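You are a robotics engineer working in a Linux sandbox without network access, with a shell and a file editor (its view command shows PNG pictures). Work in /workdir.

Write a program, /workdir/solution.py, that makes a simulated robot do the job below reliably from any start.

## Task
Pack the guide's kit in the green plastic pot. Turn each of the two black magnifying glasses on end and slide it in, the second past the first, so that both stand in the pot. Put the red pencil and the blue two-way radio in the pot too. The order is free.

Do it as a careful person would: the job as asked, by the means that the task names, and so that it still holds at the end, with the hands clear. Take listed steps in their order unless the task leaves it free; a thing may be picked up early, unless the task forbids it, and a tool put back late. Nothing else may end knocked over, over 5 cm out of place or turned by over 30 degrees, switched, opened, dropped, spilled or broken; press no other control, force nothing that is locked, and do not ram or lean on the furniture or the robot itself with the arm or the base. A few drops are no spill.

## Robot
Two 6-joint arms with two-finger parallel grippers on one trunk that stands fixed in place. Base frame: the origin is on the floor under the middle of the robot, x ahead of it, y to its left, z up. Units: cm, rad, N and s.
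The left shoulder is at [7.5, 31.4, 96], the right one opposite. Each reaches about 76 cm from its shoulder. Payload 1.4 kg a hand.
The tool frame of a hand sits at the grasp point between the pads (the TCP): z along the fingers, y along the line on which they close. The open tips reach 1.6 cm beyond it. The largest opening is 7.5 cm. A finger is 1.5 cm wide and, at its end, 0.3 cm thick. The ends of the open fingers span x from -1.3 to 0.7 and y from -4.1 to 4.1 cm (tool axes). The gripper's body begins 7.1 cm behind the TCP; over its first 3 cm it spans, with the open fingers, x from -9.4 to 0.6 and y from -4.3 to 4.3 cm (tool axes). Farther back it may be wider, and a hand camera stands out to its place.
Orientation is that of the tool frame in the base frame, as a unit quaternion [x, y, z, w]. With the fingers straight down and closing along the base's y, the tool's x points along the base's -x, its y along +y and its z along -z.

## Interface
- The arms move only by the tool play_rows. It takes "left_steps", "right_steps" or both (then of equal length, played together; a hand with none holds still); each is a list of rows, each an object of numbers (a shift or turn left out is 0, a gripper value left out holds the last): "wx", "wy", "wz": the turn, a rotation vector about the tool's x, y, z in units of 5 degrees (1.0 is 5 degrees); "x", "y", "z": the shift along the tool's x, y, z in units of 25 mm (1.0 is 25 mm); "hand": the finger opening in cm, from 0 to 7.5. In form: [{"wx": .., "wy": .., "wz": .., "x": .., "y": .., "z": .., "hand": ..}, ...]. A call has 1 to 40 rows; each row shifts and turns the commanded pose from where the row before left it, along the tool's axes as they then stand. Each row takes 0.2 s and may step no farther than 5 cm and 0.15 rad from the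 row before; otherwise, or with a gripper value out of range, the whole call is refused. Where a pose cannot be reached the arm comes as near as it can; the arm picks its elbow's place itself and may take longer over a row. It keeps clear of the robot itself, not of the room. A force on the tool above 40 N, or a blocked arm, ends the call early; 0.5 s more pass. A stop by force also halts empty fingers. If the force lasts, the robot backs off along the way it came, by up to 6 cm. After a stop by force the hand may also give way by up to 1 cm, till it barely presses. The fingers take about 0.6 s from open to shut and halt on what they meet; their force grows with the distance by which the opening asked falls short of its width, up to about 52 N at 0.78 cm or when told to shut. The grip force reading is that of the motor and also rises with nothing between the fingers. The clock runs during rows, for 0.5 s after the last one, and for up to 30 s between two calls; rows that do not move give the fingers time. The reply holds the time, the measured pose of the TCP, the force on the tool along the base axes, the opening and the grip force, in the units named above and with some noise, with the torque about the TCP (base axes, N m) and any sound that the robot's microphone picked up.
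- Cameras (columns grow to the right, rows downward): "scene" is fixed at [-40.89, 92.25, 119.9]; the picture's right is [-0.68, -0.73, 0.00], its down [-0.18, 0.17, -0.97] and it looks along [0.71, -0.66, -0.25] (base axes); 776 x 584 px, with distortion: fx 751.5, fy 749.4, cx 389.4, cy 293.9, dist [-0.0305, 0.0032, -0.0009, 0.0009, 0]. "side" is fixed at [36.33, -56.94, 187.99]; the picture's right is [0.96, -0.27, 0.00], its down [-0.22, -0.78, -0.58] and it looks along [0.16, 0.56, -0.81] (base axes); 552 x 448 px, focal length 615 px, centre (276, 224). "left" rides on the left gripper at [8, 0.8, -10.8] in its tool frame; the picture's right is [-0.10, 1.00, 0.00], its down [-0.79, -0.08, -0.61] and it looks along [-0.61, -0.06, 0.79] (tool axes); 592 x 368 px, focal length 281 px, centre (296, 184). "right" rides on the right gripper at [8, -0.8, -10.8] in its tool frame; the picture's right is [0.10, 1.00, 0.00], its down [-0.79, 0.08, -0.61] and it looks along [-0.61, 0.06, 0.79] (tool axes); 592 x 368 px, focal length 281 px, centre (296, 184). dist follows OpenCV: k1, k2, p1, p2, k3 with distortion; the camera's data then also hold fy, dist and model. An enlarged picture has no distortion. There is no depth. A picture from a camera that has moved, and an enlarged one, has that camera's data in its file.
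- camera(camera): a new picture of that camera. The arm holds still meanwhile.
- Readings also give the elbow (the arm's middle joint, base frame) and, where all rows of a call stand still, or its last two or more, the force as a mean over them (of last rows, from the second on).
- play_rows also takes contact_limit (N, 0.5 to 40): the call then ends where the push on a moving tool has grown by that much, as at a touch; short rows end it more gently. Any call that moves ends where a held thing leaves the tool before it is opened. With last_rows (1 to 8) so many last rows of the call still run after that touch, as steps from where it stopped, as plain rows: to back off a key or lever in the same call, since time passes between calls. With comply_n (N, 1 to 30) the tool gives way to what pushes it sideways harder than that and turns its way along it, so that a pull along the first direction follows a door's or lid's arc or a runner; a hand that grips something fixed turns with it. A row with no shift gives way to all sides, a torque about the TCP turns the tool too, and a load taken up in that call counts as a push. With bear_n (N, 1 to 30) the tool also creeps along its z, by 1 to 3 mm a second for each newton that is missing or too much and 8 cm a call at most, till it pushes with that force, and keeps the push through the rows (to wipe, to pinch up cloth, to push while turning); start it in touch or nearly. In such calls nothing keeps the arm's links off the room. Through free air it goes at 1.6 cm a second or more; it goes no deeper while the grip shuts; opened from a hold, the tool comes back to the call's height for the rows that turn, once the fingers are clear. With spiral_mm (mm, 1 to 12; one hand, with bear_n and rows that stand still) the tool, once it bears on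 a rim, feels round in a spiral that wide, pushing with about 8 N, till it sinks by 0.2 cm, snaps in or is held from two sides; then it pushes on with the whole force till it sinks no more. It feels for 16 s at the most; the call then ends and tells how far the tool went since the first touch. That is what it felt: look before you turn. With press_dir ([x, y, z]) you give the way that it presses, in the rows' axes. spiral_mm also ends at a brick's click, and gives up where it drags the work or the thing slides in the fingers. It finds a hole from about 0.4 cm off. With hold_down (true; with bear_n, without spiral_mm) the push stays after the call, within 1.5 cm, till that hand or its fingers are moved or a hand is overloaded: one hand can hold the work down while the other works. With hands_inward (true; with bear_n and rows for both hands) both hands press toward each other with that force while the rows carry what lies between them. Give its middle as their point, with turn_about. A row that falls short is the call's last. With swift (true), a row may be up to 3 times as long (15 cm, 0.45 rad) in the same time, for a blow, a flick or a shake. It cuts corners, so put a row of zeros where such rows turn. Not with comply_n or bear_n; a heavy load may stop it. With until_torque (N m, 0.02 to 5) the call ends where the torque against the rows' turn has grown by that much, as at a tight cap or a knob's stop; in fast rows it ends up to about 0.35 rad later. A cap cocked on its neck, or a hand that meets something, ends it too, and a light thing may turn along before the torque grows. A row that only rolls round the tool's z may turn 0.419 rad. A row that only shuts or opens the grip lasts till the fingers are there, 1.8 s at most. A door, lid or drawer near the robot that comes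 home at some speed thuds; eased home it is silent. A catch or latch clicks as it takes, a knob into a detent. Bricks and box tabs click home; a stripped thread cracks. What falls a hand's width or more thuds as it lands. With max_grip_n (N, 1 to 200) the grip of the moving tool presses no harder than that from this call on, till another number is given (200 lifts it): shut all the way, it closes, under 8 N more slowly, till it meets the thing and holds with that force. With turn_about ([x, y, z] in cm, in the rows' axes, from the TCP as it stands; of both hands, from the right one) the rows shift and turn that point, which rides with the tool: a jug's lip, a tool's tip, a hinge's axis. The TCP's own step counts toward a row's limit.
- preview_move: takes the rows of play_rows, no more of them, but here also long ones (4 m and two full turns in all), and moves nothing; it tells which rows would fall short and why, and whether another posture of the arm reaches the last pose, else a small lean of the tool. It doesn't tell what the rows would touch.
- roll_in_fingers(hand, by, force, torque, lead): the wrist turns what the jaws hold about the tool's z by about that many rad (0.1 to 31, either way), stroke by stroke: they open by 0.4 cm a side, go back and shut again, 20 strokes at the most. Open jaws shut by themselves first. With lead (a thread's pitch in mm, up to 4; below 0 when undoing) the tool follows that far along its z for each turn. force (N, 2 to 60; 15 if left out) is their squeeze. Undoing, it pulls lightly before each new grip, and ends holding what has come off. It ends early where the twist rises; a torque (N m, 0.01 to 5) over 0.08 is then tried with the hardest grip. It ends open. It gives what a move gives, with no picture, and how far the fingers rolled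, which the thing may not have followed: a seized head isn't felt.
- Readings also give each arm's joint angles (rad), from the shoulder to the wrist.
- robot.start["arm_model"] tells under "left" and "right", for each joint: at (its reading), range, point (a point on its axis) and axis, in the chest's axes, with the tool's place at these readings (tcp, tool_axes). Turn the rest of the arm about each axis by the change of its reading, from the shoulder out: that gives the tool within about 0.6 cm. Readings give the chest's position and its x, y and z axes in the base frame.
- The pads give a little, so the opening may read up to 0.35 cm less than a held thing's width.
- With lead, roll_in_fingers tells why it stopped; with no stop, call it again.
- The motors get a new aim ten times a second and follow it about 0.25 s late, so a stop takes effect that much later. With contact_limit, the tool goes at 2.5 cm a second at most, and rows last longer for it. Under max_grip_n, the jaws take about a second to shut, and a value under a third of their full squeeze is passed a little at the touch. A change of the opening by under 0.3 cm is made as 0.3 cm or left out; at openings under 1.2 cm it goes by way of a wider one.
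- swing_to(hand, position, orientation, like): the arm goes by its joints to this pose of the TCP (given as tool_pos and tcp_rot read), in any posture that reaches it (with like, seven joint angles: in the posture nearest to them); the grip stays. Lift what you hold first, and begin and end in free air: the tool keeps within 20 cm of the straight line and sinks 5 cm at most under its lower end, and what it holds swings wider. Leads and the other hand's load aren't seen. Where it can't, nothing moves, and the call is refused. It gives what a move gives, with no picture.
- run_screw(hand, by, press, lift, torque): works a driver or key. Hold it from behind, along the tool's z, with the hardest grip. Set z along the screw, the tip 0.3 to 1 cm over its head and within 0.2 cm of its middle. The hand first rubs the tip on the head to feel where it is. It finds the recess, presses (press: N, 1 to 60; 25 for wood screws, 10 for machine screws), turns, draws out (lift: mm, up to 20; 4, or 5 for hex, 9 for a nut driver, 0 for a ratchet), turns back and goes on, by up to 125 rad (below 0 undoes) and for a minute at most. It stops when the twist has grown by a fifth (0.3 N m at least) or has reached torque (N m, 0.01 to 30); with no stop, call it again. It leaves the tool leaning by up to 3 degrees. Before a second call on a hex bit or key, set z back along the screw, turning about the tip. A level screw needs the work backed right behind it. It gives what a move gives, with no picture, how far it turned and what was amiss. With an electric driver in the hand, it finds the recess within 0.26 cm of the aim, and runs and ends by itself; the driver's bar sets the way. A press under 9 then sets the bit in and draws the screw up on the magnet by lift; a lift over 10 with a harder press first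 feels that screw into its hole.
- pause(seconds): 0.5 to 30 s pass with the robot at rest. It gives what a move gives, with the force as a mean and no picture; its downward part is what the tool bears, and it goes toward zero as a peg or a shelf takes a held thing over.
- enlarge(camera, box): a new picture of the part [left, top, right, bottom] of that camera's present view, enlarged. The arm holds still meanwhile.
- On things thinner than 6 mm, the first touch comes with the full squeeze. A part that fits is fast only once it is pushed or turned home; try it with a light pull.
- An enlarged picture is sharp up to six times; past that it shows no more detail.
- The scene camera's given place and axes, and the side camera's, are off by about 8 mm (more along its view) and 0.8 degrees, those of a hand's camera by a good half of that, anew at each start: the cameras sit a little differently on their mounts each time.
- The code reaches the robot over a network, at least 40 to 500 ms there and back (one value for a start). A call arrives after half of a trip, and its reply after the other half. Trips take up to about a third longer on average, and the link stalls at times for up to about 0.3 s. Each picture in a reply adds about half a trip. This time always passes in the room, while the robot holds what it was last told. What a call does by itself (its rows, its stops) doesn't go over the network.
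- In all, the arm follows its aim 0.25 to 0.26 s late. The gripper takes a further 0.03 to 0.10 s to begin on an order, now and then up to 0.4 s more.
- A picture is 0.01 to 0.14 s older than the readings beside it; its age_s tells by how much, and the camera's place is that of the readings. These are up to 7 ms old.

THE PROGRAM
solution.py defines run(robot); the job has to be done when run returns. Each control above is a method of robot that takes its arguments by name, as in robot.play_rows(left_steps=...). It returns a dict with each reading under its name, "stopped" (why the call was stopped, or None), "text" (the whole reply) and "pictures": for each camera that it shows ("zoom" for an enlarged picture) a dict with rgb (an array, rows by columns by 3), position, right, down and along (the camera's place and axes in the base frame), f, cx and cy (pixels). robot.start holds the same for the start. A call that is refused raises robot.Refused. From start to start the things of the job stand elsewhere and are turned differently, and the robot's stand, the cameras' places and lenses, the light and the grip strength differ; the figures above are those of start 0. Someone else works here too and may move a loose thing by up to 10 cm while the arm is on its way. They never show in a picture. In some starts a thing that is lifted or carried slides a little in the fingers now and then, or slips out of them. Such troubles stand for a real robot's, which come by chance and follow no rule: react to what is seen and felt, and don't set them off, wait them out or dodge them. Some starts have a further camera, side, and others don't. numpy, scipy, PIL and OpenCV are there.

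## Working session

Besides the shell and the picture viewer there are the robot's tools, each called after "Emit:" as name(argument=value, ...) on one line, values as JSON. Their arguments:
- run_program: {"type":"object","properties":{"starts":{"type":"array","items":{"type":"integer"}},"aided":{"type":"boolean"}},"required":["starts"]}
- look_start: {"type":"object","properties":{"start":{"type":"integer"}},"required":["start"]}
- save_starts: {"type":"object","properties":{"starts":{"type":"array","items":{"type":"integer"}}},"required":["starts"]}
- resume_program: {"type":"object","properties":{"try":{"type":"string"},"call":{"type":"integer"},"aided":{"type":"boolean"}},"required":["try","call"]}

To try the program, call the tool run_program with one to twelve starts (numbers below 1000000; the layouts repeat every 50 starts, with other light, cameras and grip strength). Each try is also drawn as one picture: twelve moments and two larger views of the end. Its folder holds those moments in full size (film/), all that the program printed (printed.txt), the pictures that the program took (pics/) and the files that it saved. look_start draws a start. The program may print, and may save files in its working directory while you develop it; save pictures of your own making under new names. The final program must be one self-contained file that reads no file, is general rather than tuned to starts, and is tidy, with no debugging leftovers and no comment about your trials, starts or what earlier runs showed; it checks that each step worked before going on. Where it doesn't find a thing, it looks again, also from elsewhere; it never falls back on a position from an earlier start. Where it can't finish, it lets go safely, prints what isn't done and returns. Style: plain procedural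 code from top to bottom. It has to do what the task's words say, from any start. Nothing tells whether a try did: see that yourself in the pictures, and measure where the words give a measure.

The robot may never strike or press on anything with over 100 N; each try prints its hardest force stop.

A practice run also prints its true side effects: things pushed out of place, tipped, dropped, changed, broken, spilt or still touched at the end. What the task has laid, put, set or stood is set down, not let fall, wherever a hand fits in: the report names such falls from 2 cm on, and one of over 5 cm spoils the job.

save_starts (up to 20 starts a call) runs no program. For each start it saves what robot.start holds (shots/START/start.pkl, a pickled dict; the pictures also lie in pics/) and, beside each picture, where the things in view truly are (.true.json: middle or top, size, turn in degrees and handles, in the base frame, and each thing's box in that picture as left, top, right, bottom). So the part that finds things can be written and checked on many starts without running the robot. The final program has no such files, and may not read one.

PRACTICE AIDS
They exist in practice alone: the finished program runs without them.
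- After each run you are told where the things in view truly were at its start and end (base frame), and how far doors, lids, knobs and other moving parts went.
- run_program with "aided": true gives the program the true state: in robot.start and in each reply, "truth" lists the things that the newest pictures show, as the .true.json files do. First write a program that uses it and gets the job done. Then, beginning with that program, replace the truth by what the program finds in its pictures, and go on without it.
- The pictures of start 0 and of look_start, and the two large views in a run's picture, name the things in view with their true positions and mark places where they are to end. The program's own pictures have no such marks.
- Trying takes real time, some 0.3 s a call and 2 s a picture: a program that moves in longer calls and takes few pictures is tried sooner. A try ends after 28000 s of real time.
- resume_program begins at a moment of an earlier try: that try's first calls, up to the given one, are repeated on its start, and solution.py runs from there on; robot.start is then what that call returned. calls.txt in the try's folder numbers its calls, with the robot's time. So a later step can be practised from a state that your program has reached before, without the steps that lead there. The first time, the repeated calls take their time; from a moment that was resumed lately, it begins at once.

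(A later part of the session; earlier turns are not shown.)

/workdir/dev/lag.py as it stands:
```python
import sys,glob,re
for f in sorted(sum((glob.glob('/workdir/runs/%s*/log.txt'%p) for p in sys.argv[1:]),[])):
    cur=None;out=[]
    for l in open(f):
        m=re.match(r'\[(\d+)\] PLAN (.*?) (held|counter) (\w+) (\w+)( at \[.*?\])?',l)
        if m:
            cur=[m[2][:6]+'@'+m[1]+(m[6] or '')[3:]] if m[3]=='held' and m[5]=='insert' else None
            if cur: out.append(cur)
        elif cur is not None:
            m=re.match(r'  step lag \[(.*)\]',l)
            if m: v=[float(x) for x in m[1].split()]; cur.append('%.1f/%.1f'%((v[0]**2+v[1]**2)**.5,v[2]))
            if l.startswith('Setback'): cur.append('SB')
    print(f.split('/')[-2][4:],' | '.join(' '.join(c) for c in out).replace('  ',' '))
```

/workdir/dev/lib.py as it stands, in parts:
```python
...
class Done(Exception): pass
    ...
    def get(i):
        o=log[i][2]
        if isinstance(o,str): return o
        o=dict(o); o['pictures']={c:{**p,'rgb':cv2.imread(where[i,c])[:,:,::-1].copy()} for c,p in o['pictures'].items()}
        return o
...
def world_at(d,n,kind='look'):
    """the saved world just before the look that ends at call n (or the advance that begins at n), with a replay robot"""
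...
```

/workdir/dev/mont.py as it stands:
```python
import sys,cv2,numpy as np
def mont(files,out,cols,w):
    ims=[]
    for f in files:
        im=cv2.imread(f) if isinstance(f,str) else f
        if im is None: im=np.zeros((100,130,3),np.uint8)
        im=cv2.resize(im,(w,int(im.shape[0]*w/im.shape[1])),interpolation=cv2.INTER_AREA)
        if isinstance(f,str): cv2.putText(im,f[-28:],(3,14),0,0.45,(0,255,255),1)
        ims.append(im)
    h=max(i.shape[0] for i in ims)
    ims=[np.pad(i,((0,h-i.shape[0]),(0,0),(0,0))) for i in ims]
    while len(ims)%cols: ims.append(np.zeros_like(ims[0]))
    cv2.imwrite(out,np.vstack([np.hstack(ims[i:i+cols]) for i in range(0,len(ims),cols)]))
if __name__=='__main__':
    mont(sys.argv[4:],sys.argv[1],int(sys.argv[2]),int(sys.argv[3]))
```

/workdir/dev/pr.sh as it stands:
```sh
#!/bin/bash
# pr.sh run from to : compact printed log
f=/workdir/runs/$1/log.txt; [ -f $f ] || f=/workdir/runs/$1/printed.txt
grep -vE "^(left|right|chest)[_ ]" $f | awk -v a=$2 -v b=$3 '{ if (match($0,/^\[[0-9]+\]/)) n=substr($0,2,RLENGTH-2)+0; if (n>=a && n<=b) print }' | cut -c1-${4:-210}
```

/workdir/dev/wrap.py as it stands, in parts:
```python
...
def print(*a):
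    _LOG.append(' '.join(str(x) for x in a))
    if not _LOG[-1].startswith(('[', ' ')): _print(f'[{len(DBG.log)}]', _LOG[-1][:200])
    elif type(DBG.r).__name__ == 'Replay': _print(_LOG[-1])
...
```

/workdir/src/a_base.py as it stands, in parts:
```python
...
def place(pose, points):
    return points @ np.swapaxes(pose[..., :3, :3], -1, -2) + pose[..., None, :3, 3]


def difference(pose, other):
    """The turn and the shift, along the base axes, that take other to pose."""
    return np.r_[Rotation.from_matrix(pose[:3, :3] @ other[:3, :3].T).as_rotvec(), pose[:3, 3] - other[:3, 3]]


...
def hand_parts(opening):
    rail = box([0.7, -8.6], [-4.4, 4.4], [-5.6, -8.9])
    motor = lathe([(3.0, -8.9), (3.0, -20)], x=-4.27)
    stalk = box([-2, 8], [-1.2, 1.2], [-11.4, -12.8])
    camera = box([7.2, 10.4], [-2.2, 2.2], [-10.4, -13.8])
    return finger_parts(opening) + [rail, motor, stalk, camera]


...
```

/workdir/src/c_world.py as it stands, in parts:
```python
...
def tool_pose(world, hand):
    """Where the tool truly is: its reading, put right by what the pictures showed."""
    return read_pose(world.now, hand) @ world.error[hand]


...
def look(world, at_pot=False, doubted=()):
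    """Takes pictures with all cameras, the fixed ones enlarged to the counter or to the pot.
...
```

```bash
cd /workdir && python3 dev/lag.py 018 | sed -E 's/.*(pencil@[^|]*\|.*pencil|pencil)/\1/' | cut -c1-200; python3 dev/lag.py 018_start34 018_start37; for r in "018_start36 150 172" "018_start46 195 214" "018_start37 70 102"; do echo "== $r"; dev/pr.sh $r 260 | sed -E 's/pot\/c[^ ]* //; s/(gla|rad)\/p[^ ]*( [-0-9.]+ [-0-9.]+\))? //g' | cut -c1-150; done
```

```text
pencil@187 [-3.6 -3. ] 0.1/-1.9 0.1/0.5 0.3/0.1 0.3/-0.2
pencil@227 [-0.8 4.6] 0.1/-0.7 0.1/0.1 0.1/0.2 0.1/-0.1
pencil@172 [-3. -3.6] 0.1/-0.5 0.1/0.1 0.1/0.3 0.1/-0.0
pencil@200 [-3.6 -3. ] 0.1/-1.4 0.1/0.1 0.3/0.1 0.2/0.4
pencil@284 [-3. -3.6] 0.2/-0.8 0.1/0.0 0.3/0.5 0.1/0.3
pencil@184 [-3.  3.6] 0.1/-0.3 0.1/-0.1 0.1/0.1 0.1/-0.1
pencil@217 [-3.6 -3. ] 0.2/-1.2 0.2/0.1 0.2/0.2 0.1/0.0
pencil@216 [-4.1 -2.3] 0.3/-1.7 0.3/0.3 0.4/-0.3 0.1/0.0
pencil@165 [-4.6 0.8] 0.2/-0.1 0.2/0.4 0.1/0.2 0.0/-0.1
start43 first @28 [0. 0.] SB SB SB SB SB SB SB SB SB SB SB SB
pencil@354 [-4.4 -1.6] 0.1/-2.0 0.2/0.3 0.1/0.2 0.1/-0.1 SB SB SB SB SB SB SB SB
pencil@235 [-4.1 2.4] 0.1/-1.6 0.0/-0.1 0.1/0.1 0.0/0.0
start34 second@26 [0. 0.] 0.3/-0.7 0.1/-0.2 0.4/0.6 0.1/-0.2 | first @64 [-1.  0.6] 0.1/-0.6 0.1/-0.1 0.3/-0.0 0.1/0.0 | radio@116 [-1.9 1.1] 0.1/-0.6 0.1/-0.0 0.1/-0.3 0.1/-0.0 | pencil@163 [1.6 4.4] 0.1/-2.1 0.6/-3.4 SB | pencil@186 [-4.1 2.4] 0.4/-3.7 SB | pencil@205 [2.4 4.1] 0.1/-0.7 0.6/-3.2 SB | pencil@227 [-0.8 4.6] 0.1/-0.7 0.1/0.1 0.1/0.2 0.1/-0.1
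start37 first @34 [0. 0.] 0.2/-1.7 0.3/0.7 0.1/0.0 0.1/-0.3 | second@80 [-1.2 0. ] 0.1/1.1 0.4/2.4 SB | second@137 [-1.1 0.4] 0.0/-1.6 0.4/0.6 0.0/0.1 0.1/-0.0 | radio@186 [-1.1 1.9] 0.4/-2.6 0.2/-0.2 0.1/-0.5 0.2/-1.3 | pencil@284 [-3. -3.6] 0.2/-0.8 0.1/0.0 0.3/0.5 0.1/0.3
== 018_start36 150 172
[151] look 0.9 0.0) pen/c:sc9le9 err [ 2 -2  4] [-1  3  2]
[151] PLAN pencil counter right insert at [-4.1  2.4] cost 2.4 dip -0 s 11.5
[157] look pen/c:sc9le9ri9 err [2 2 3] [ 2  1 -3]
  hover off [-0.2  1.7  3.1] [ 0.4 -0.2 -1.2]
[162] look pen/c:sc9le9ri9 err [2 1 3] [ 2  1 -3]
  hover off [-0.1 -0.2  0.4] [ 0.1 -0.2 -0.1]
  step lag [-0.1 -0.  -0.3]
  grasp off [ 0.6 -0.1 -0.1] [-0.1  0.2  0.6]
  width 0.0 40.4
Setback: the pencil is not in the fingers
== 018_start46 195 214
[200] look pen/c:sc9le9ri9 err [ 0 -1  0] [ 2  3 -1]
  hover off [ 1.3  0.6 -0.5] [-0.5  0.3 -1.5]
[207] look pen/c:sc9le9ri9 err [ 0 -1  0] [ 2  3 -1]
  hover off [-0.1 -0.3 -0.1] [-0.   0.1  0.1]
  step lag [ 0.5 -0.2  0.2]
  grasp off [ 1.   0.7 -0.2] [-0.6  0.3 -0.3]
  width 0.0 42.0
Setback: the pencil is not in the fingers
== 018_start37 70 102
[72] look 0.3 -0.0) gla/c:sc9si9le9ri7 pen/c:sc9ri9 rad/c:sc9si8 err [ 1 -1 -1] [ 0 -4  4]
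  hover off [0.5 1.5 1. ] [ 0.1  0.2 -0.7]
  step lag [-0. -0. -0.]
  grasp off [-0.1 -0.6 -0.3] [-0.  -0.2 -0.2]
  width 1.37 59.3
[80] PLAN second glass held left insert at [-1.2  0. ] cost 2.4 dip -12 s 14.7
[86] look -0.0 -0.0) gla/h:sc9si8le9(-0.0 0.0 0.1) pen/c:si9ri9 rad/c:sc9si8ri9 err [2 2 2] [ 1 -1  4]
  line up [ -1.6  -6.3 -12.4] [ 0.2 -0.5 -0.7]
[94] look -0.0 -0.0) gla/h:sc9si7ri9le9(-0.0 -0.1 0.2) pen/c:si9ri9 rad/c:sc9si7ri9 err [1 2 1] [ 1 -1  4]
  line up [ 0.6 -0.5 -0. ] [0.1 0.2 0.3]
  step lag [-0.1  0.   1.1]
[99] look 0.1 -0.0) gla/h:sc9si7le9(0.1 -0.1 0.1) pen/c:si9ri9 rad/c:sc9si8ri9 err [1 2 1] [ 1 -1  4]
  aside 0.2 pot 0.1
  step lag [-0.3  0.3  2.4]
Setback: something is in the way of the left hand
```

```bash
cd /workdir && cat > dev/t22.py <<'E'
exec(open('/workdir/dev/lib.py').read())
d='/workdir/runs/018_start45'
w,_=world_at(d,165); look(w); log=w.robot.log
print('wall',w.room.wall,'front',w.room.front, 'err',difference(w.error['right'],np.eye(4)))
for i in (165,166,210,211,283,284,286):
    w.now=log[i][2]; T=tool_pose(w,'right'); ps=[place(T,p) for p in hand_parts(5.0)]
    print(i,T[:3,3],'z',T[:3,2],'F',w.now['right_ft_force'],'tq',w.now['right_torque'],'max x fingers %.1f'%max(p[:,0].max() for p in ps[:-4]),'camera %.1f'%ps[-1][:,0].max(), 'z',ps[-1][:,2].mean().round(1))
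E
python3 dev/t22.py; python3 - <<'E'
import json,glob
o=[]
for s in range(50):
    th={}
    for f in glob.glob(f'/workdir/shots/{s}/pics/*.true.json'):
        for t in json.load(open(f))['things']: th[t['name']]=t
    if 'computer mouse' in th: o.append(round(th['plastic plant pot']['centre'][0]-th['computer mouse']['centre'][0],1))
print(sorted(o)); print({k:(v.get('centre'),v.get('size')) for k,v in th.items()})
E
```

```text
wall 71.8 front 37.0 err [ 0.08  0.03 -0.04  1.2  -0.58  0.72]
165 [ 67.84 -23.59  73.95] z [ 0.65  0.09 -0.75] F [-19.2, -1.6, 7.7] tq [-0.02, -2.17, -0.59] max x fingers 71.8 camera 57.0 z 78.5
166 [ 67.82 -23.53  73.88] z [ 0.65  0.1  -0.75] F [-26.1, -1.6, 12.5] tq [-0.14, -3.05, -0.69] max x fingers 71.9 camera 56.9 z 78.4
210 [ 67.85 -23.56  73.58] z [ 0.66  0.09 -0.75] F [-17.2, -0.3, 8.5] tq [-0.11, -1.76, -0.4] max x fingers 71.8 camera 56.9 z 78.0
211 [ 67.93 -23.54  73.52] z [ 0.66  0.09 -0.75] F [-26.0, -2.1, 12.9] tq [-0.07, -2.97, -0.63] max x fingers 71.8 camera 57.0 z 77.9
283 [ 67.83 -23.71  73.33] z [ 0.65  0.08 -0.75] F [-26.8, -1.0, 10.4] tq [-0.03, -2.14, -0.55] max x fingers 71.9 camera 57.0 z 77.9
284 [ 67.83 -23.57  73.4 ] z [ 0.65  0.09 -0.76] F [-23.7, -0.9, 11.1] tq [-0.16, -3.06, -0.64] max x fingers 71.9 camera 57.0 z 78.0
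286 [ 67.93 -23.57  73.25] z [ 0.65  0.09 -0.75] F [-29.4, -1.4, 15.7] tq [-0.09, -3.87, -0.78] max x fingers 71.9 camera 57.0 z 77.7
[2.2, 4.4, 11.9, 12.3, 12.8, 13.1, 13.3, 13.9, 14.0, 14.0, 14.1, 14.2, 14.7, 15.0, 15.1, 15.3, 15.7, 16.0, 16.1, 16.7, 17.0, 17.0, 17.0, 17.1, 17.6, 17.7, 17.7, 17.9, 18.1, 18.1, 18.9, 19.2, 19.5, 20.2, 20.2, 21.4, 23.8]
{'magnifying glass': ([33.3, 1.0, 70.6], [18.3, 8.6, 1.2]), 'plastic plant pot': ([48.1, -7.2, 76.0], [13.0, 13.0, 12.0]), 'coloured pencil': ([40.0, -24.8, 70.4], [1.0, 14.0, 0.8]), 'two-way radio': ([60.7, -20.6, 79.2], [5.8, 3.4, 18.5]), 'award certificate stand': ([50.8, 48.0, 92.0], [30.0, 11.0, 44.1]), 'computer mouse': ([35.0, 48.0, 71.9], [6.3, 11.2, 3.8])}
```

```bash
cd /workdir && wc -l src/*.py && cat src/a_base.py
```

```text
  221 src/a_base.py
  299 src/b_vision.py
  370 src/c_world.py
  128 src/d_plan.py
  179 src/d_plan2.py
  107 src/e_move.py
  371 src/f_act.py
 1675 total
"""Pack two magnifying glasses, a two-way radio and a pencil into the green pot.

Lengths are in cm and angles in rad. A pose is a 4 x 4 matrix in the base frame. A thing's own frame has its origin at
the end that goes down into the pot, z along the thing, x across its broad side and y through its thin side.
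"""
from contextlib import suppress
from types import SimpleNamespace

import cv2
import numpy as np
from scipy.ndimage import map_coordinates
from scipy.spatial import cKDTree
from scipy.spatial.transform import Rotation

HANDS = ('left', 'right')
DEG = np.pi / 180
X, Y, Z = np.eye(3)
COUNTER_Z, COUNTER_DEPTH = 70.0, 35.0
POT_HEIGHT, POT_RADIUS, POT_FLOOR = 12.0, 6.5, 0.35

UPPER_ARM, FOREARM, WRIST_LINK, SHOULDER_OUT, ELBOW_OFFSET = 26.4, 25.23, 7.4, 2.0, 0.24
WRIST_IN_TOOL = np.array([-4.27, 0.0, -16.65])
FINGER_CUTS = [(1.55, -0.4, 0.0, 0.18), (0.5, -1.14, 0.0, 0.37), (-0.8, -2.3, 0.05, 0.57), (-2.2, -3.57, 0.1, 1.07),
               (-3.6, -5.3, 0.2, 1.68), (-4.9, -7.5, 0.25, 2.25), (-6.2, -9.4, 0.25, 2.45)]
JOINT_LOW = np.array([-1.9, -1.5, 0.0, -1.536, -1.536, -2.06])
JOINT_HIGH = np.array([1.9, 2.06, 3.05, 1.536, 1.536, 2.06])


# ---------------------------------------------------------------- geometry

def unit(v):
    return v / np.maximum(np.linalg.norm(v, axis=-1, keepdims=True), 1e-9)


def frame(rotation, position):
    rotation, position = np.asarray(rotation, float), np.asarray(position, float)
    pose = np.zeros(np.broadcast_shapes(rotation.shape[:-2], position.shape[:-1]) + (4, 4))
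    pose[..., :3, :3], pose[..., :3, 3], pose[..., 3, 3] = rotation, position, 1
    return pose


def shift(offset):
    return frame(np.eye(3), offset)


def spin(vector):
    vector = np.asarray(vector, float)
    rotation = Rotation.from_rotvec(vector.reshape(-1, 3)).as_matrix()
    return frame(rotation.reshape(vector.shape[:-1] + (3, 3)), np.zeros(3))


def turn(axis, angle):
    return spin(np.asarray(angle, float)[..., None] * axis)


def inverse(pose):
    back = np.swapaxes(pose[..., :3, :3], -1, -2)
    return frame(back, -(back @ pose[..., :3, 3:])[..., 0])


def place(pose, points):
    return points @ np.swapaxes(pose[..., :3, :3], -1, -2) + pose[..., None, :3, 3]


def difference(pose, other):
    """The turn and the shift, along the base axes, that take other to pose."""
    return np.r_[Rotation.from_matrix(pose[:3, :3] @ other[:3, :3].T).as_rotvec(), pose[:3, 3] - other[:3, 3]]


def nudge(pose, change):
    return frame(spin(change[..., :3])[..., :3, :3] @ pose[..., :3, :3], pose[..., :3, 3] + change[..., 3:])


def combinations(*values):
    return [grid.ravel() for grid in np.meshgrid(*values, indexing='ij')]


def disc(radius, z, x=0.0, corners=12):
    angle = np.linspace(0, 2 * np.pi, corners, endpoint=False)
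    return np.c_[x + radius * np.cos(angle), radius * np.sin(angle), np.full(corners, z)]


def lathe(profile, x=0.0, corners=12):
    return np.vstack([disc(radius, z, x, corners) for radius, z in profile])


def box(xs, ys, zs):
    return np.column_stack(combinations(xs, ys, zs))


def beads(start, end, radius, count):
    """A row of balls, each as x, y, z and radius."""
    return np.c_[np.linspace(start, end, count), np.full(count, radius)]


# ---------------------------------------------------------------- the things

def glass_shape():
    """Convex parts for the outline, inner points for the search, balls for the clearance, and how it is held.

    Each thing is held by its rod: at one of the holds, best first, where it has this width; the fingers come at gap.
    """
    section = disc(0.5, 0, x=3.77, corners=8)
    stations = shift([0, 0, 4.3]) @ turn(Y, np.arange(21) * np.pi / 10)
    hoops = place(stations, section)
    parts = [('black', np.vstack(hoops[i:i + 2])) for i in range(20)]
    parts.append(('black', lathe([(0.63, 8.5), (0.63, 18.25)])))
    black = np.vstack([np.c_[hoops[:20].mean(1), np.full(20, 0.55)], beads(9.2 * Z, 17.8 * Z, 0.62, 11)])
    lens = np.c_[box([-2, 0, 2], [0], [2.3, 4.3, 6.3]), np.full(9, 0.55)]
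    return SimpleNamespace(parts=parts, inner=[('black', black[:, :3])], balls=np.vstack([black, lens]), hub=4.3 * Z,
                           anchors=np.array([[0, 0, 15.0], [0, 0, 0.5]]), rests=[lying(0.58)],
                           holds=np.outer([15.0, 16.3, 12.0], Z), width=1.2, gap=3.2, toppling=1.0)


def pencil_shape():
    """The painted part alone; room is left for the point at either end."""
    return SimpleNamespace(parts=[('red', lathe([(0.44, 0), (0.44, 12.55)]))],
                           inner=[('red', np.linspace(0.2 * Z, 12.35 * Z, 16))],
                           balls=beads(-1.0 * Z, 13.55 * Z, 0.45, 19), hub=6.3 * Z,
                           anchors=np.array([[0, 0, 3.0], [0, 0, 9.5]]), rests=[lying(0.4)],
                           holds=np.outer([11.5, 7.0], Z), width=0.8, gap=3.2, toppling=1.0)


def radio_shape():
    corner = lathe([(0.6 * np.cos(a), 0.6 * np.sin(a)) for a in np.linspace(-np.pi / 2, np.pi / 2, 5)], corners=8)
    body = (box([-2.25, 2.25], [-1.03, 1.03], [0.6, 10.7])[:, None] + corner).reshape(-1, 3)
    parts = [('blue', body), ('black', lathe([(0.68, 11.3), (0.38, 18.45)], x=1.5)),
             ('black', lathe([(0.63, 11.3), (0.63, 12.7)], x=-1.5))]
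    inner = [('blue', box([-2.4, 2.4], [-1.2, 1.2], [0.5, 3.8, 7.3, 10.7])),
             ('black', np.linspace([1.5, 0, 12.5], [1.5, 0, 18], 6))]
    block = box([-2, -0.7, 0.7, 2], [-0.8, 0.8], np.linspace(0.9, 10.4, 8))
    balls = np.vstack([np.c_[block, np.full(len(block), 0.9)], beads([1.5, 0, 12], [1.5, 0, 18], 0.55, 8),
                       [[-1.5, 0, 12, 0.7]]])
    rests = [np.eye(4), lying(1.65), lying(1.65) @ turn(Z, np.pi), lying(2.85) @ turn(Z, np.pi / 2),
             lying(2.85) @ turn(Z, -np.pi / 2)]
    return SimpleNamespace(parts=parts, inner=inner, balls=balls, hub=5.6 * Z,
                           anchors=np.array([[0, 0, 2.0], [0, 0, 6.0]]), rests=rests,
                           holds=np.outer([15.2, 16.6], Z) + 1.5 * X, width=1.0, gap=5.0, toppling=0.3)


def pot_shape():
    parts = [('green', lathe([(4.45, 0), (4.68, 0.3), (6.0, 10.5)], corners=36)),
             ('green', lathe([(6.25, 10.45), (6.48, 11.85), (6.42, 12)], corners=36))]
    wall = lathe([(4.5 + 0.135 * z, z) for z in np.arange(0.5, 12, 1.1)], corners=36)
    return SimpleNamespace(parts=parts, inner=[('green', lathe([(4.3, 0.5), (5.1, 6), (6, 11.5)]))],
                           balls=np.c_[wall, np.full(len(wall), 0.45)], anchors=np.array([[0, 0, 3.0], [0, 0, 8.0]]),
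                           hub=6 * Z, rests=[np.eye(4)])


def upright(rest):
    return rest[2, 2] > 0.7


def lying(height):
    """A thing on its broad side, its own z along the base's x."""
    return frame(np.array([Y, Z, X]).T, height * Z)


SHAPES = {'pot': pot_shape(), 'glass': glass_shape(), 'radio': radio_shape(), 'pencil': pencil_shape()}


# ---------------------------------------------------------------- the arms

def joints_for(shoulder, tool):
    """The elbow-up joint angles for tool poses. The first is the arm's bearing and the fifth is zero when straight."""
    wrist = place(tool, WRIST_IN_TOOL[None])[..., 0, :] - shoulder
    bearing = np.arctan2(wrist[..., 1], wrist[..., 0])
    out = np.stack([np.cos(bearing), np.sin(bearing), 0 * bearing], -1)
    fingers, side = tool[..., :3, 2], tool[..., :3, 0]
    yaw = np.arcsin(np.clip((fingers * np.cross(Z, out)).sum(-1), -1, 1))
    dip = (np.arctan2((fingers * out).sum(-1), fingers[..., 2]) + 1) % (2 * np.pi) - 1
    reach = (wrist * out).sum(-1) - WRIST_LINK * np.sin(dip) - SHOULDER_OUT
    rise = wrist[..., 2] - WRIST_LINK * np.cos(dip)
    stretch = (reach ** 2 + rise ** 2 - UPPER_ARM ** 2 - FOREARM ** 2) / (2 * UPPER_ARM * FOREARM)
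    bend = np.arccos(np.clip(stretch, -1, 0.955))
    lift = np.arctan2(reach, rise) - np.arctan2(FOREARM * np.sin(bend), UPPER_ARM + FOREARM * np.cos(bend))
    hinge = np.cos(dip)[..., None] * out - np.sin(dip)[..., None] * Z
    roll = np.arctan2((np.cross(hinge, side) * fingers).sum(-1), (hinge * side).sum(-1))
    return np.stack([bearing, lift, bend + ELBOW_OFFSET, dip - lift - bend - ELBOW_OFFSET, yaw, roll], -1)


def link_frames(shoulder, joints):
    """The frames of the upper arm, the forearm, the wrist link and the tool; each link runs along its z."""
    bearing, lift, elbow, pitch, yaw, roll = np.moveaxis(joints, -1, 0)
    upper = shift(shoulder) @ turn(Z, bearing) @ shift(SHOULDER_OUT * X) @ turn(Y, lift)
    fore = upper @ shift(UPPER_ARM * Z) @ turn(Y, elbow - ELBOW_OFFSET)
    link = fore @ shift(FOREARM * Z) @ turn(Y, pitch + ELBOW_OFFSET)
    tool = link @ shift(WRIST_LINK * Z) @ turn(X, -yaw) @ turn(Z, roll) @ shift(-WRIST_IN_TOOL)
    return upper, fore, link, tool


def within_reach(shoulder, tools):
    """The nearest poses that keep off the joints' ends."""
    return link_frames(shoulder, np.clip(joints_for(shoulder, tools), JOINT_LOW + 0.02, JOINT_HIGH - 0.02))[3]


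def joint_room(joints):
    """The least angle left to a joint's end; each cm that the arm is short of full stretch counts as 0.08."""
    unstretched = (UPPER_ARM + FOREARM) * (1 - np.cos((joints[..., 2] - ELBOW_OFFSET) / 2))
    return np.minimum(np.minimum(joints - JOINT_LOW, JOINT_HIGH - joints).min(-1), 0.08 * unstretched)


def finger_parts(opening):
    """The two fingers as convex slices in the tool frame, from the tips back."""
    cuts = [box([0.7, back], opening / 2 + np.array([inner, outer]), [z]) for z, back, inner, outer in FINGER_CUTS]
    return [np.vstack(cuts[i:i + 2]) * [1, side, 1] for i in range(len(cuts) - 1) for side in (-1, 1)]


def hand_parts(opening):
    rail = box([0.7, -8.6], [-4.4, 4.4], [-5.6, -8.9])
    motor = lathe([(3.0, -8.9), (3.0, -20)], x=-4.27)
    stalk = box([-2, 8], [-1.2, 1.2], [-11.4, -12.8])
    camera = box([7.2, 10.4], [-2.2, 2.2], [-10.4, -13.8])
    return finger_parts(opening) + [rail, motor, stalk, camera]


def link_parts():
    """Convex parts of the upper arm, the forearm and the wrist link in their frames."""
    return ([lathe([(4.5, -4), (4.5, 30)])], [lathe([(4.6, -4), (3.4, 28)], x=-0.5)],
            [lathe([(3.6, -3), (3.6, 5)]), box([-9, 0], [-3.1, 3.1], [4.2, 10.6])])
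```

```bash
cd /workdir && cat src/d_plan.py src/d_plan2.py
```

```text
# ---------------------------------------------------------------- clearance and paths

def pointing(bearing, dip):
    """A tool orientation: the fingers point along the bearing, dip below the level, and close on a level line."""
    return turn(Z, bearing) @ turn(Y, np.pi / 2 + np.asarray(dip))


def hand_balls(gap):
    balls = [beads([-2, 0, -12.1], [6.5, 0, -12.1], 0.8, 5), [[8.8, 0, -12.1, 1.9]],
             beads([-4.3, 0, -10], [-4.3, 0, -18], 3.1, 4)]
    balls += [beads([-1.0, y, -7.4], [-7.2, y, -7.4], 1.9, 3) for y in (-2.7, 0, 2.7)]
    for z, back, inner, outer in FINGER_CUTS:
        radius = max((outer - inner) / 2, 0.2)
        for y in (gap + inner + outer) / 2 * np.array([-1, 1]):
            balls.append(beads([0.7 - radius, y, z], [back + radius, y, z], radius, int((0.7 - back) / 1.6) + 2))
    return np.vstack(balls)


def arm_balls(shoulder, tools, gap):
    """The centres of the balls that make up an arm and its hand at these tool poses, and their radii."""
    _, fore, link, _ = link_frames(shoulder, joints_for(shoulder, tools))
    groups = [(tools, hand_balls(gap)), (fore, beads(0 * Z, FOREARM * Z, 4.0, 6)),
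              (link, np.array([[0, 0, 2.5, 3.6], [-3.5, 0, 7.4, 3.3], [-6.3, 0, 7.4, 3.3]]))]
    return (np.concatenate([place(pose, balls[:, :3]) for pose, balls in groups], -2),
            np.concatenate([balls[:, 3] for _, balls in groups]))


def obstacles(world, *without):
    """What has to be kept clear of: balls, with a search tree over their centres."""
    groups = [np.c_[world.room.points, np.full(len(world.room.points), 1.0)]]
    standing = [t for t in world.things if t.pose is not None and t.state != 'held']
    groups += [balls_of(t) for t in standing if not any(t is other for other in without)]
    return [ball_tree(np.vstack(groups))]


def ball_tree(balls):
    return cKDTree(balls[:, :3]), np.r_[balls[:, 3], 0]


def arm_obstacle(world, hand, tools, margin):
    """The whole arm at these tool poses, as obstacles for the other one."""
    shoulder, tools = world.shoulder[hand], np.asarray(tools)
    centres, radii = arm_balls(shoulder, tools, opening(world, hand))
    upper = place(link_frames(shoulder, joints_for(shoulder, tools))[0], np.linspace(-8 * Z, UPPER_ARM * Z, 8))
    sizes = np.r_[np.maximum(radii, 1.5), np.full(8, 5.5)] + margin
    return [ball_tree(np.c_[np.concatenate([centres, upper], 1).reshape(-1, 3), np.tile(sizes, len(tools))])]


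def gaps(world, around, centres, radii):
    """For each ball, the room between it and the obstacles, the wall and the robot's own stand."""
    room = np.minimum(world.room.wall - centres[..., 0], np.maximum(centres[..., 0] - 14, centres[..., 2] - 93))
    for tree, sizes in around:
        distance, nearest = tree.query(centres, distance_upper_bound=10)
        room = np.minimum(room, distance - sizes[nearest])
    return room - radii


def clearance(world, around, hand, tools, gap):
    """The least room round the arm at each tool pose, allowing for the doubt in the tool's orientation."""
    centres, radii = arm_balls(world.shoulder[hand], tools, gap)
    lever = np.linalg.norm(centres - tools[..., None, :3, 3], axis=-1)
    above = np.where(lever > 5.5, centres[..., 2] - radii - COUNTER_Z, np.inf)
    return (np.minimum(gaps(world, around, centres, radii), above) - 0.04 * np.minimum(lever, 20)).min(-1)


def load_clearance(world, around, shape, poses):
    centres = place(poses, shape.balls[:, :3])
    above = centres[..., 2] - shape.balls[:, 3] - COUNTER_Z
    return np.minimum(gaps(world, around, centres, shape.balls[:, 3]), above).min(-1)


def risk(world, around, hand, tools, gap):
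    """For each sequence of tool poses, a cost that grows near the joints' ends, obstacles and what failed before."""
    slack = joint_room(joints_for(world.shoulder[hand], tools)).min(-1)
    room = np.full(slack.shape, -1.0)
    usable = slack > 0.08
    if usable.any():
        room[usable] = clearance(world, around, hand, tools[usable], gap).min(-1)
    cost = 0.1 / np.clip(slack, 0.05, 0.35) + 0.5 / np.clip(room, 0.15, 2.0) + 12 * np.maximum(0.15 - room, 0)
    for failed in world.failures[hand]:
        cost += np.exp(-(((tools[..., 0, :3, :] - failed[:3]) * [4, 4, 4, 0.4]) ** 2).sum((-1, -2)))
    return np.where(room > -0.7, cost, np.inf)


def other_hand(hand):
    return HANDS[hand == 'left']


def held_by(world, hand):
    return next((thing for thing in in_state(world, 'held') if thing.hand == hand), None)


def plan_path(world, hand, goal, around):
    """A clear path of tool poses to the goal, as low and direct as may be, with the load kept over the counter."""
    shoulder, load, gap = world.shoulder[hand], held_by(world, hand), opening(world, hand)
    start = tool_pose(world, hand)
    ends = np.array([start, goal])
    first, last = joints_for(shoulder, ends)
    share = np.linspace(0, 1, 33)[:, None]
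    timings = np.array([share, ramp(share, 0, 0.65), ramp(share, 0.35, 1)])
    turns = link_frames(shoulder, first + (last - first) * timings)[3]
    turns[:, 0], turns[:, -1] = start, goal
    up, back, side, timing = combinations([0, 3, 6, 10, 15, 21], [0, 4, 9, 16], [0, -8, 8], [0, 1, 2])
    out = unit((start[:3, 3] + goal[:3, 3] - 2 * shoulder) * [1, 1, 0])
    detour = up[:, None] * Z - back[:, None] * out + side[:, None] * np.cross(Z, out)
    line = start[:3, 3] + (goal[:3, 3] - start[:3, 3]) * ramp(share, 0.08, 0.92)
    paths = frame(turns[timing, :, :3, :3], line + detour[:, None] * ramp(np.abs(share - 0.5), 0.5, 0.25))
    joints = joints_for(shoulder, paths @ inverse(world.error[hand]))
    cost = up + 0.7 * back + 0.6 * np.abs(side) + (timing > 0)
    if load is not None:
        middles = place(paths @ load.in_hand, load.shape.balls[:, :3].mean(0, keepdims=True))[:, :, 0]
        cost = cost + 3 * np.maximum(world.room.front + 7 - middles[..., 0].min(1), 0)
    smooth = np.abs(np.diff(joints, axis=1)).max((1, 2)) < 0.45
    usable = smooth & (joint_room(joints).min(1) > min(0.8 * joint_room(joints[0, [0, -1]]).min() - 0.005, 0.08))
    best, best_lack = None, np.inf
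    for path in paths[usable][np.argsort(cost[usable])]:
        room = clearance(world, around, hand, path, gap)
        if load is not None:
            room = np.minimum(room, load_clearance(world, around, load.shape, path @ load.in_hand) - 1.0)
        wanted = np.minimum(np.minimum(room[0] + 10 * share[:, 0], room[-1] + 10 * share[::-1, 0]) - 0.3, 3.0)
        lack = (wanted - room).max()
        if lack <= 0:
            return path
        if lack < best_lack and (room > np.minimum(wanted, 0.3) - 0.3).all():
            best, best_lack = path, lack
    return best



# ---------------------------------------------------------------- choosing grips and places

HOVER, HANG = 4.5, 18.0
TRANSFER_COST = 1.3


def grips_for(shape, rest):
    """Tool poses in the thing's frame that take it as it rests, and a cost for each."""
    if upright(rest):
        hold, bearing, dip, flip = combinations(range(len(shape.holds)), np.arange(0, 360, 15) * DEG,
                                                np.arange(0, 91, 10) * DEG, [0, 1])
        cost = 0.3 * flip + 0.4 * np.abs(dip - 35 * DEG)
    else:
        hold, tilt, dip, flip = combinations(range(len(shape.holds)), np.arange(-24, 25, 6) * DEG,
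                                             np.arange(-42, 43, 6) * DEG, [0, 1])
        bearing = np.arctan2(-rest[2, 1], -rest[2, 0]) + tilt
        cost = 7 * tilt ** 2 + 0.3 * dip ** 2
    grips = shift(shape.holds[hold]) @ pointing(bearing, dip) @ turn(Z, flip * np.pi)
    tools = rest @ grips
    tips = np.vstack(finger_parts(shape.width + 0.3))
    spare = place(tools, tips)[..., 2].min(1) / np.maximum(-tools[:, 2, 2], 1e-3)
    grips = grips @ shift(np.minimum(spare, -0.2)[:, None] * Z)
    hand, (tree, sizes) = hand_balls(shape.gap), ball_tree(shape.balls)
    distance, nearest = tree.query(place(grips, hand[:, :3]))
    clear = (distance - sizes[nearest] - hand[:, 3]).min(1) > 0
    return grips[clear], (cost + 0.15 * hold)[clear]


def has_fallen(thing):
    return thing.kind == 'radio' and not upright(thing.rest)


def proper_rest(thing):
    return thing.shape.rests[0] if has_fallen(thing) else thing.rest


def hanging(grips, rest):
    """The grips once the thing, lifted from this rest, has swung round the fingers till it nearly hangs straight."""
    axis, up = grips[..., 2, :3], (rest @ grips)[..., 2, :3]
    swing = np.arctan2(np.cross(up, axis)[..., 1], (up * axis * [1, 0, 1]).sum(-1))
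    return grips @ turn(Y, 0.9 * swing)


def standoff(tools):
    """The poses from which the open hand closes in on these, and to which it draws back."""
    return shift(1.0 * Z) @ tools @ shift(-HOVER * Z)


def ends_of(thing):
    """The frames that the thing may be given: the pencil may go in with either end first."""
    if thing.kind == 'pencil':
        return [thing.pose, thing.pose @ shift(2 * thing.shape.hub) @ turn(Y, np.pi)]
    return [thing.pose]


def berths_for(world, thing):
    """The best ways into the pot and their costs. Each is the thing's poses, from the pot's foot, on its way down.

    The pot is filled along a lane that runs away from an arm, or the way that the glasses in it lean. The glasses
    stand across the lane and lean to its far end, and the radio stands at its near end. The pencil goes down along
    the wall, in a gap beside the radio. A way that has been tried in vain costs more.
    """
    pot = world.pot.pose[:3, 3]
    leans = [other.pose[:3, 2] if other.kind == 'glass' else pot - other.pose[:3, 3]
             for other in in_state(world, 'packed') if other.kind != 'pencil']
    ways = np.array([sum(leans)] if leans else [pot - world.shoulder[hand] for hand in HANDS])[:, :2]
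    onward, floor, lean, strictness, rolls = 0.0, POT_FLOOR, 0.0, 10.0 if leans else 4.0, np.array([-90, 90]) * DEG
    if thing.kind == 'glass':
        entry, onward, lean = -1.2 if leans else 0.0, 1.05, 10 * DEG
    elif thing.kind == 'radio':
        entry = -2.15
    else:
        entry, onward, floor, strictness, rolls = -4.7, 0.8, 1.6, 1.0, np.arange(0, 360, 20) * DEG
    lane = np.arange(0, 360, 10) * DEG
    stages = [(0, POT_HEIGHT + 3.5, 0), (0, POT_HEIGHT - 4, 0), (0.5, floor + 3.5, 0), (1, floor, 0), (1, floor, lean)]
    berths = turn(Z, lane)[:, None] @ [shift([entry + share * onward, 0, height]) @ turn(Y, angle)
                                       for share, height, angle in stages]
    centres = place(in_pot(world, berths[:, :-1] @ turn(Z, rolls[0])), thing.shape.balls[:, :3])
    room = gaps(world, obstacles(world, thing, world.pot), centres, thing.shape.balls[:, 3]).min(-1)
    squeeze = np.maximum(0.5 - room, 0).sum(-1)
    askew = 1 - (unit(ways) @ [np.cos(lane), np.sin(lane)]).max(0)
    cost = np.minimum(strictness * askew, 2.0) + 0.7 * squeeze
    for spot in thing.tried:
        cost += 1.2 * np.exp(-((berths[:, 0, :2, 3] - spot) ** 2).sum(1) / 6)
    best = np.argsort(cost)[:10]
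    berths = berths[best, None] @ turn(Z, rolls)[:, None]
    return berths.reshape(-1, len(stages), 4, 4), np.repeat(cost[best] - cost.min(), len(rolls))


def entry_costs(world, around, berths, grips, width):
    """For each hand, grip and berth: the risk of putting the thing in so and drawing back."""
    lowered = berths[None, :, -2] @ grips[:, None]
    usable = (lowered[..., 2, 0] < 0.2) & (lowered[..., 2, 3] > POT_HEIGHT)
    grip, berth = np.nonzero(usable)
    tools = in_pot(world, berths[berth][:, [0, -2, -1]]) @ grips[grip][:, None]
    tools = np.concatenate([tools, standoff(tools[:, -1:])], 1)
    costs = np.full((2,) + usable.shape, np.inf)
    for i, hand in enumerate(HANDS):
        costs[i][usable] = risk(world, around, hand, tools, width + 1.2)
    return costs


def reach_costs(world, around, poses, grips, gap, lift=HOVER):
    """For each hand, pose of the thing and grip: the risk of taking it up or putting it down so."""
    tools = poses[:, None] @ grips
    tools = np.stack([tools, shift(lift * Z) @ tools, standoff(tools)], 2)
    return np.array([risk(world, around, hand, tools, gap) for hand in HANDS])


def free_spots(world, around, thing):
    """Poses in which the thing could be put down, well within the counter and away from all else."""
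    shape, rest = thing.shape, proper_rest(thing)
    x, y, yaw = combinations(np.arange(world.room.front + 7, world.room.wall - 6, 5), np.arange(-32, 40, 6),
                             np.arange(0, 360, 30) * DEG)
    middle = place(rest, shape.balls[:, :3]).mean(0) * [1, 1, 0]
    poses = shift(np.c_[x, y, np.full(len(x), COUNTER_Z)]) @ turn(Z, yaw) @ shift(-middle) @ rest
    centres = place(poses, shape.balls[:, :3])
    room = np.minimum(gaps(world, around, centres, shape.balls[:, 3]).min(1), inset(world, centres).min(1) - 1)
    cost = 2.5 / np.clip(room, 0.1, 6) + 0.01 * np.linalg.norm(centres.mean(1) - middle_of(thing), axis=1)
    best = np.argsort(cost)[:np.clip((room > 1.8).sum(), 10, 400)]
    return poses[best], cost[best]


def first_grips(world, around, thing):
    """The grips that the thing has or can be given now, what they are once it is lifted, and their cost by hand."""
    if thing.state == 'held':
        grips = inverse(thing.in_hand)[None]
        return grips, grips, np.array([[0 if hand == thing.hand else np.inf] for hand in HANDS])
    grips, cost = grips_for(thing.shape, thing.rest)
    lies, lift = settled(thing.shape, thing.pose, thing.rest), HANG if has_fallen(thing) else HOVER
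    cost = cost + reach_costs(world, around, lies[None], grips, thing.shape.gap, lift)[:, 0]
    best = cheapest(cost, 200)
    return grips[best], hanging(grips[best], thing.rest) if has_fallen(thing) else grips[best], cost[:, best]


def cheapest(costs, count):
    """The columns that are among the cheapest few in any row."""
    return np.unique(np.argsort(costs)[:, :count])


def onward_plan(world, thing):
    """The best hand and grip for the thing, or the ones that it has, and the best way on.

    That leads straight into the pot, or to a spot on the counter from which one or two more grips get it there.
    """
    shape, around = thing.shape, obstacles(world, thing)
    grips, carried, first = first_grips(world, around, thing)
    berths, berth_cost = berths_for(world, thing)
    total = first[..., None] + entry_costs(world, around, berths, carried, shape.width) + berth_cost
    h, g, b = np.unravel_index(total.argmin(), total.shape)
    plan = SimpleNamespace(cost=total[h, g, b], hand=HANDS[h], grip=grips[g], berth=berths[b], spot=None)
    if plan.cost < first.min() + TRANSFER_COST + 1.5:
        return plan
    later, taking = grips_for(shape, proper_rest(thing))
    entry = (entry_costs(world, around, berths, later, shape.width) + berth_cost).min(2)
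    useful = cheapest(np.vstack([entry + taking, taking]), 16)
    spots, spot_cost = free_spots(world, around, thing)
    reach, onward = reach_costs(world, around, spots, later[useful], shape.gap), entry[:, useful]
    for _ in range(2):
        worth = spot_cost + TRANSFER_COST + (reach + taking[useful] + onward[:, None]).min((0, 2))
        onward = np.minimum(onward, (reach + worth[:, None]).min(1))
    useful = cheapest(first, 14)
    total = first[:, None, useful] + reach_costs(world, around, spots, carried[useful], shape.gap) + worth[:, None]
    h, p, g = np.unravel_index(total.argmin(), total.shape)
    if total[h, p, g] < plan.cost:
        plan = SimpleNamespace(cost=total[h, p, g], hand=HANDS[h], grip=grips[useful[g]], berth=None, spot=spots[p])
    return plan


def plan_fetch(world, thing):
    """The best plan for a thing on the counter. The thing is given the frame that the plan is for."""
    plans = []
    for pose in ends_of(thing):
        thing.pose, thing.rest = pose, rest_of(thing.shape, pose)
        plans.append((onward_plan(world, thing), thing.pose, thing.rest))
    plan, thing.pose, thing.rest = min(plans, key=lambda entry: entry[0].cost)
    return plan
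```

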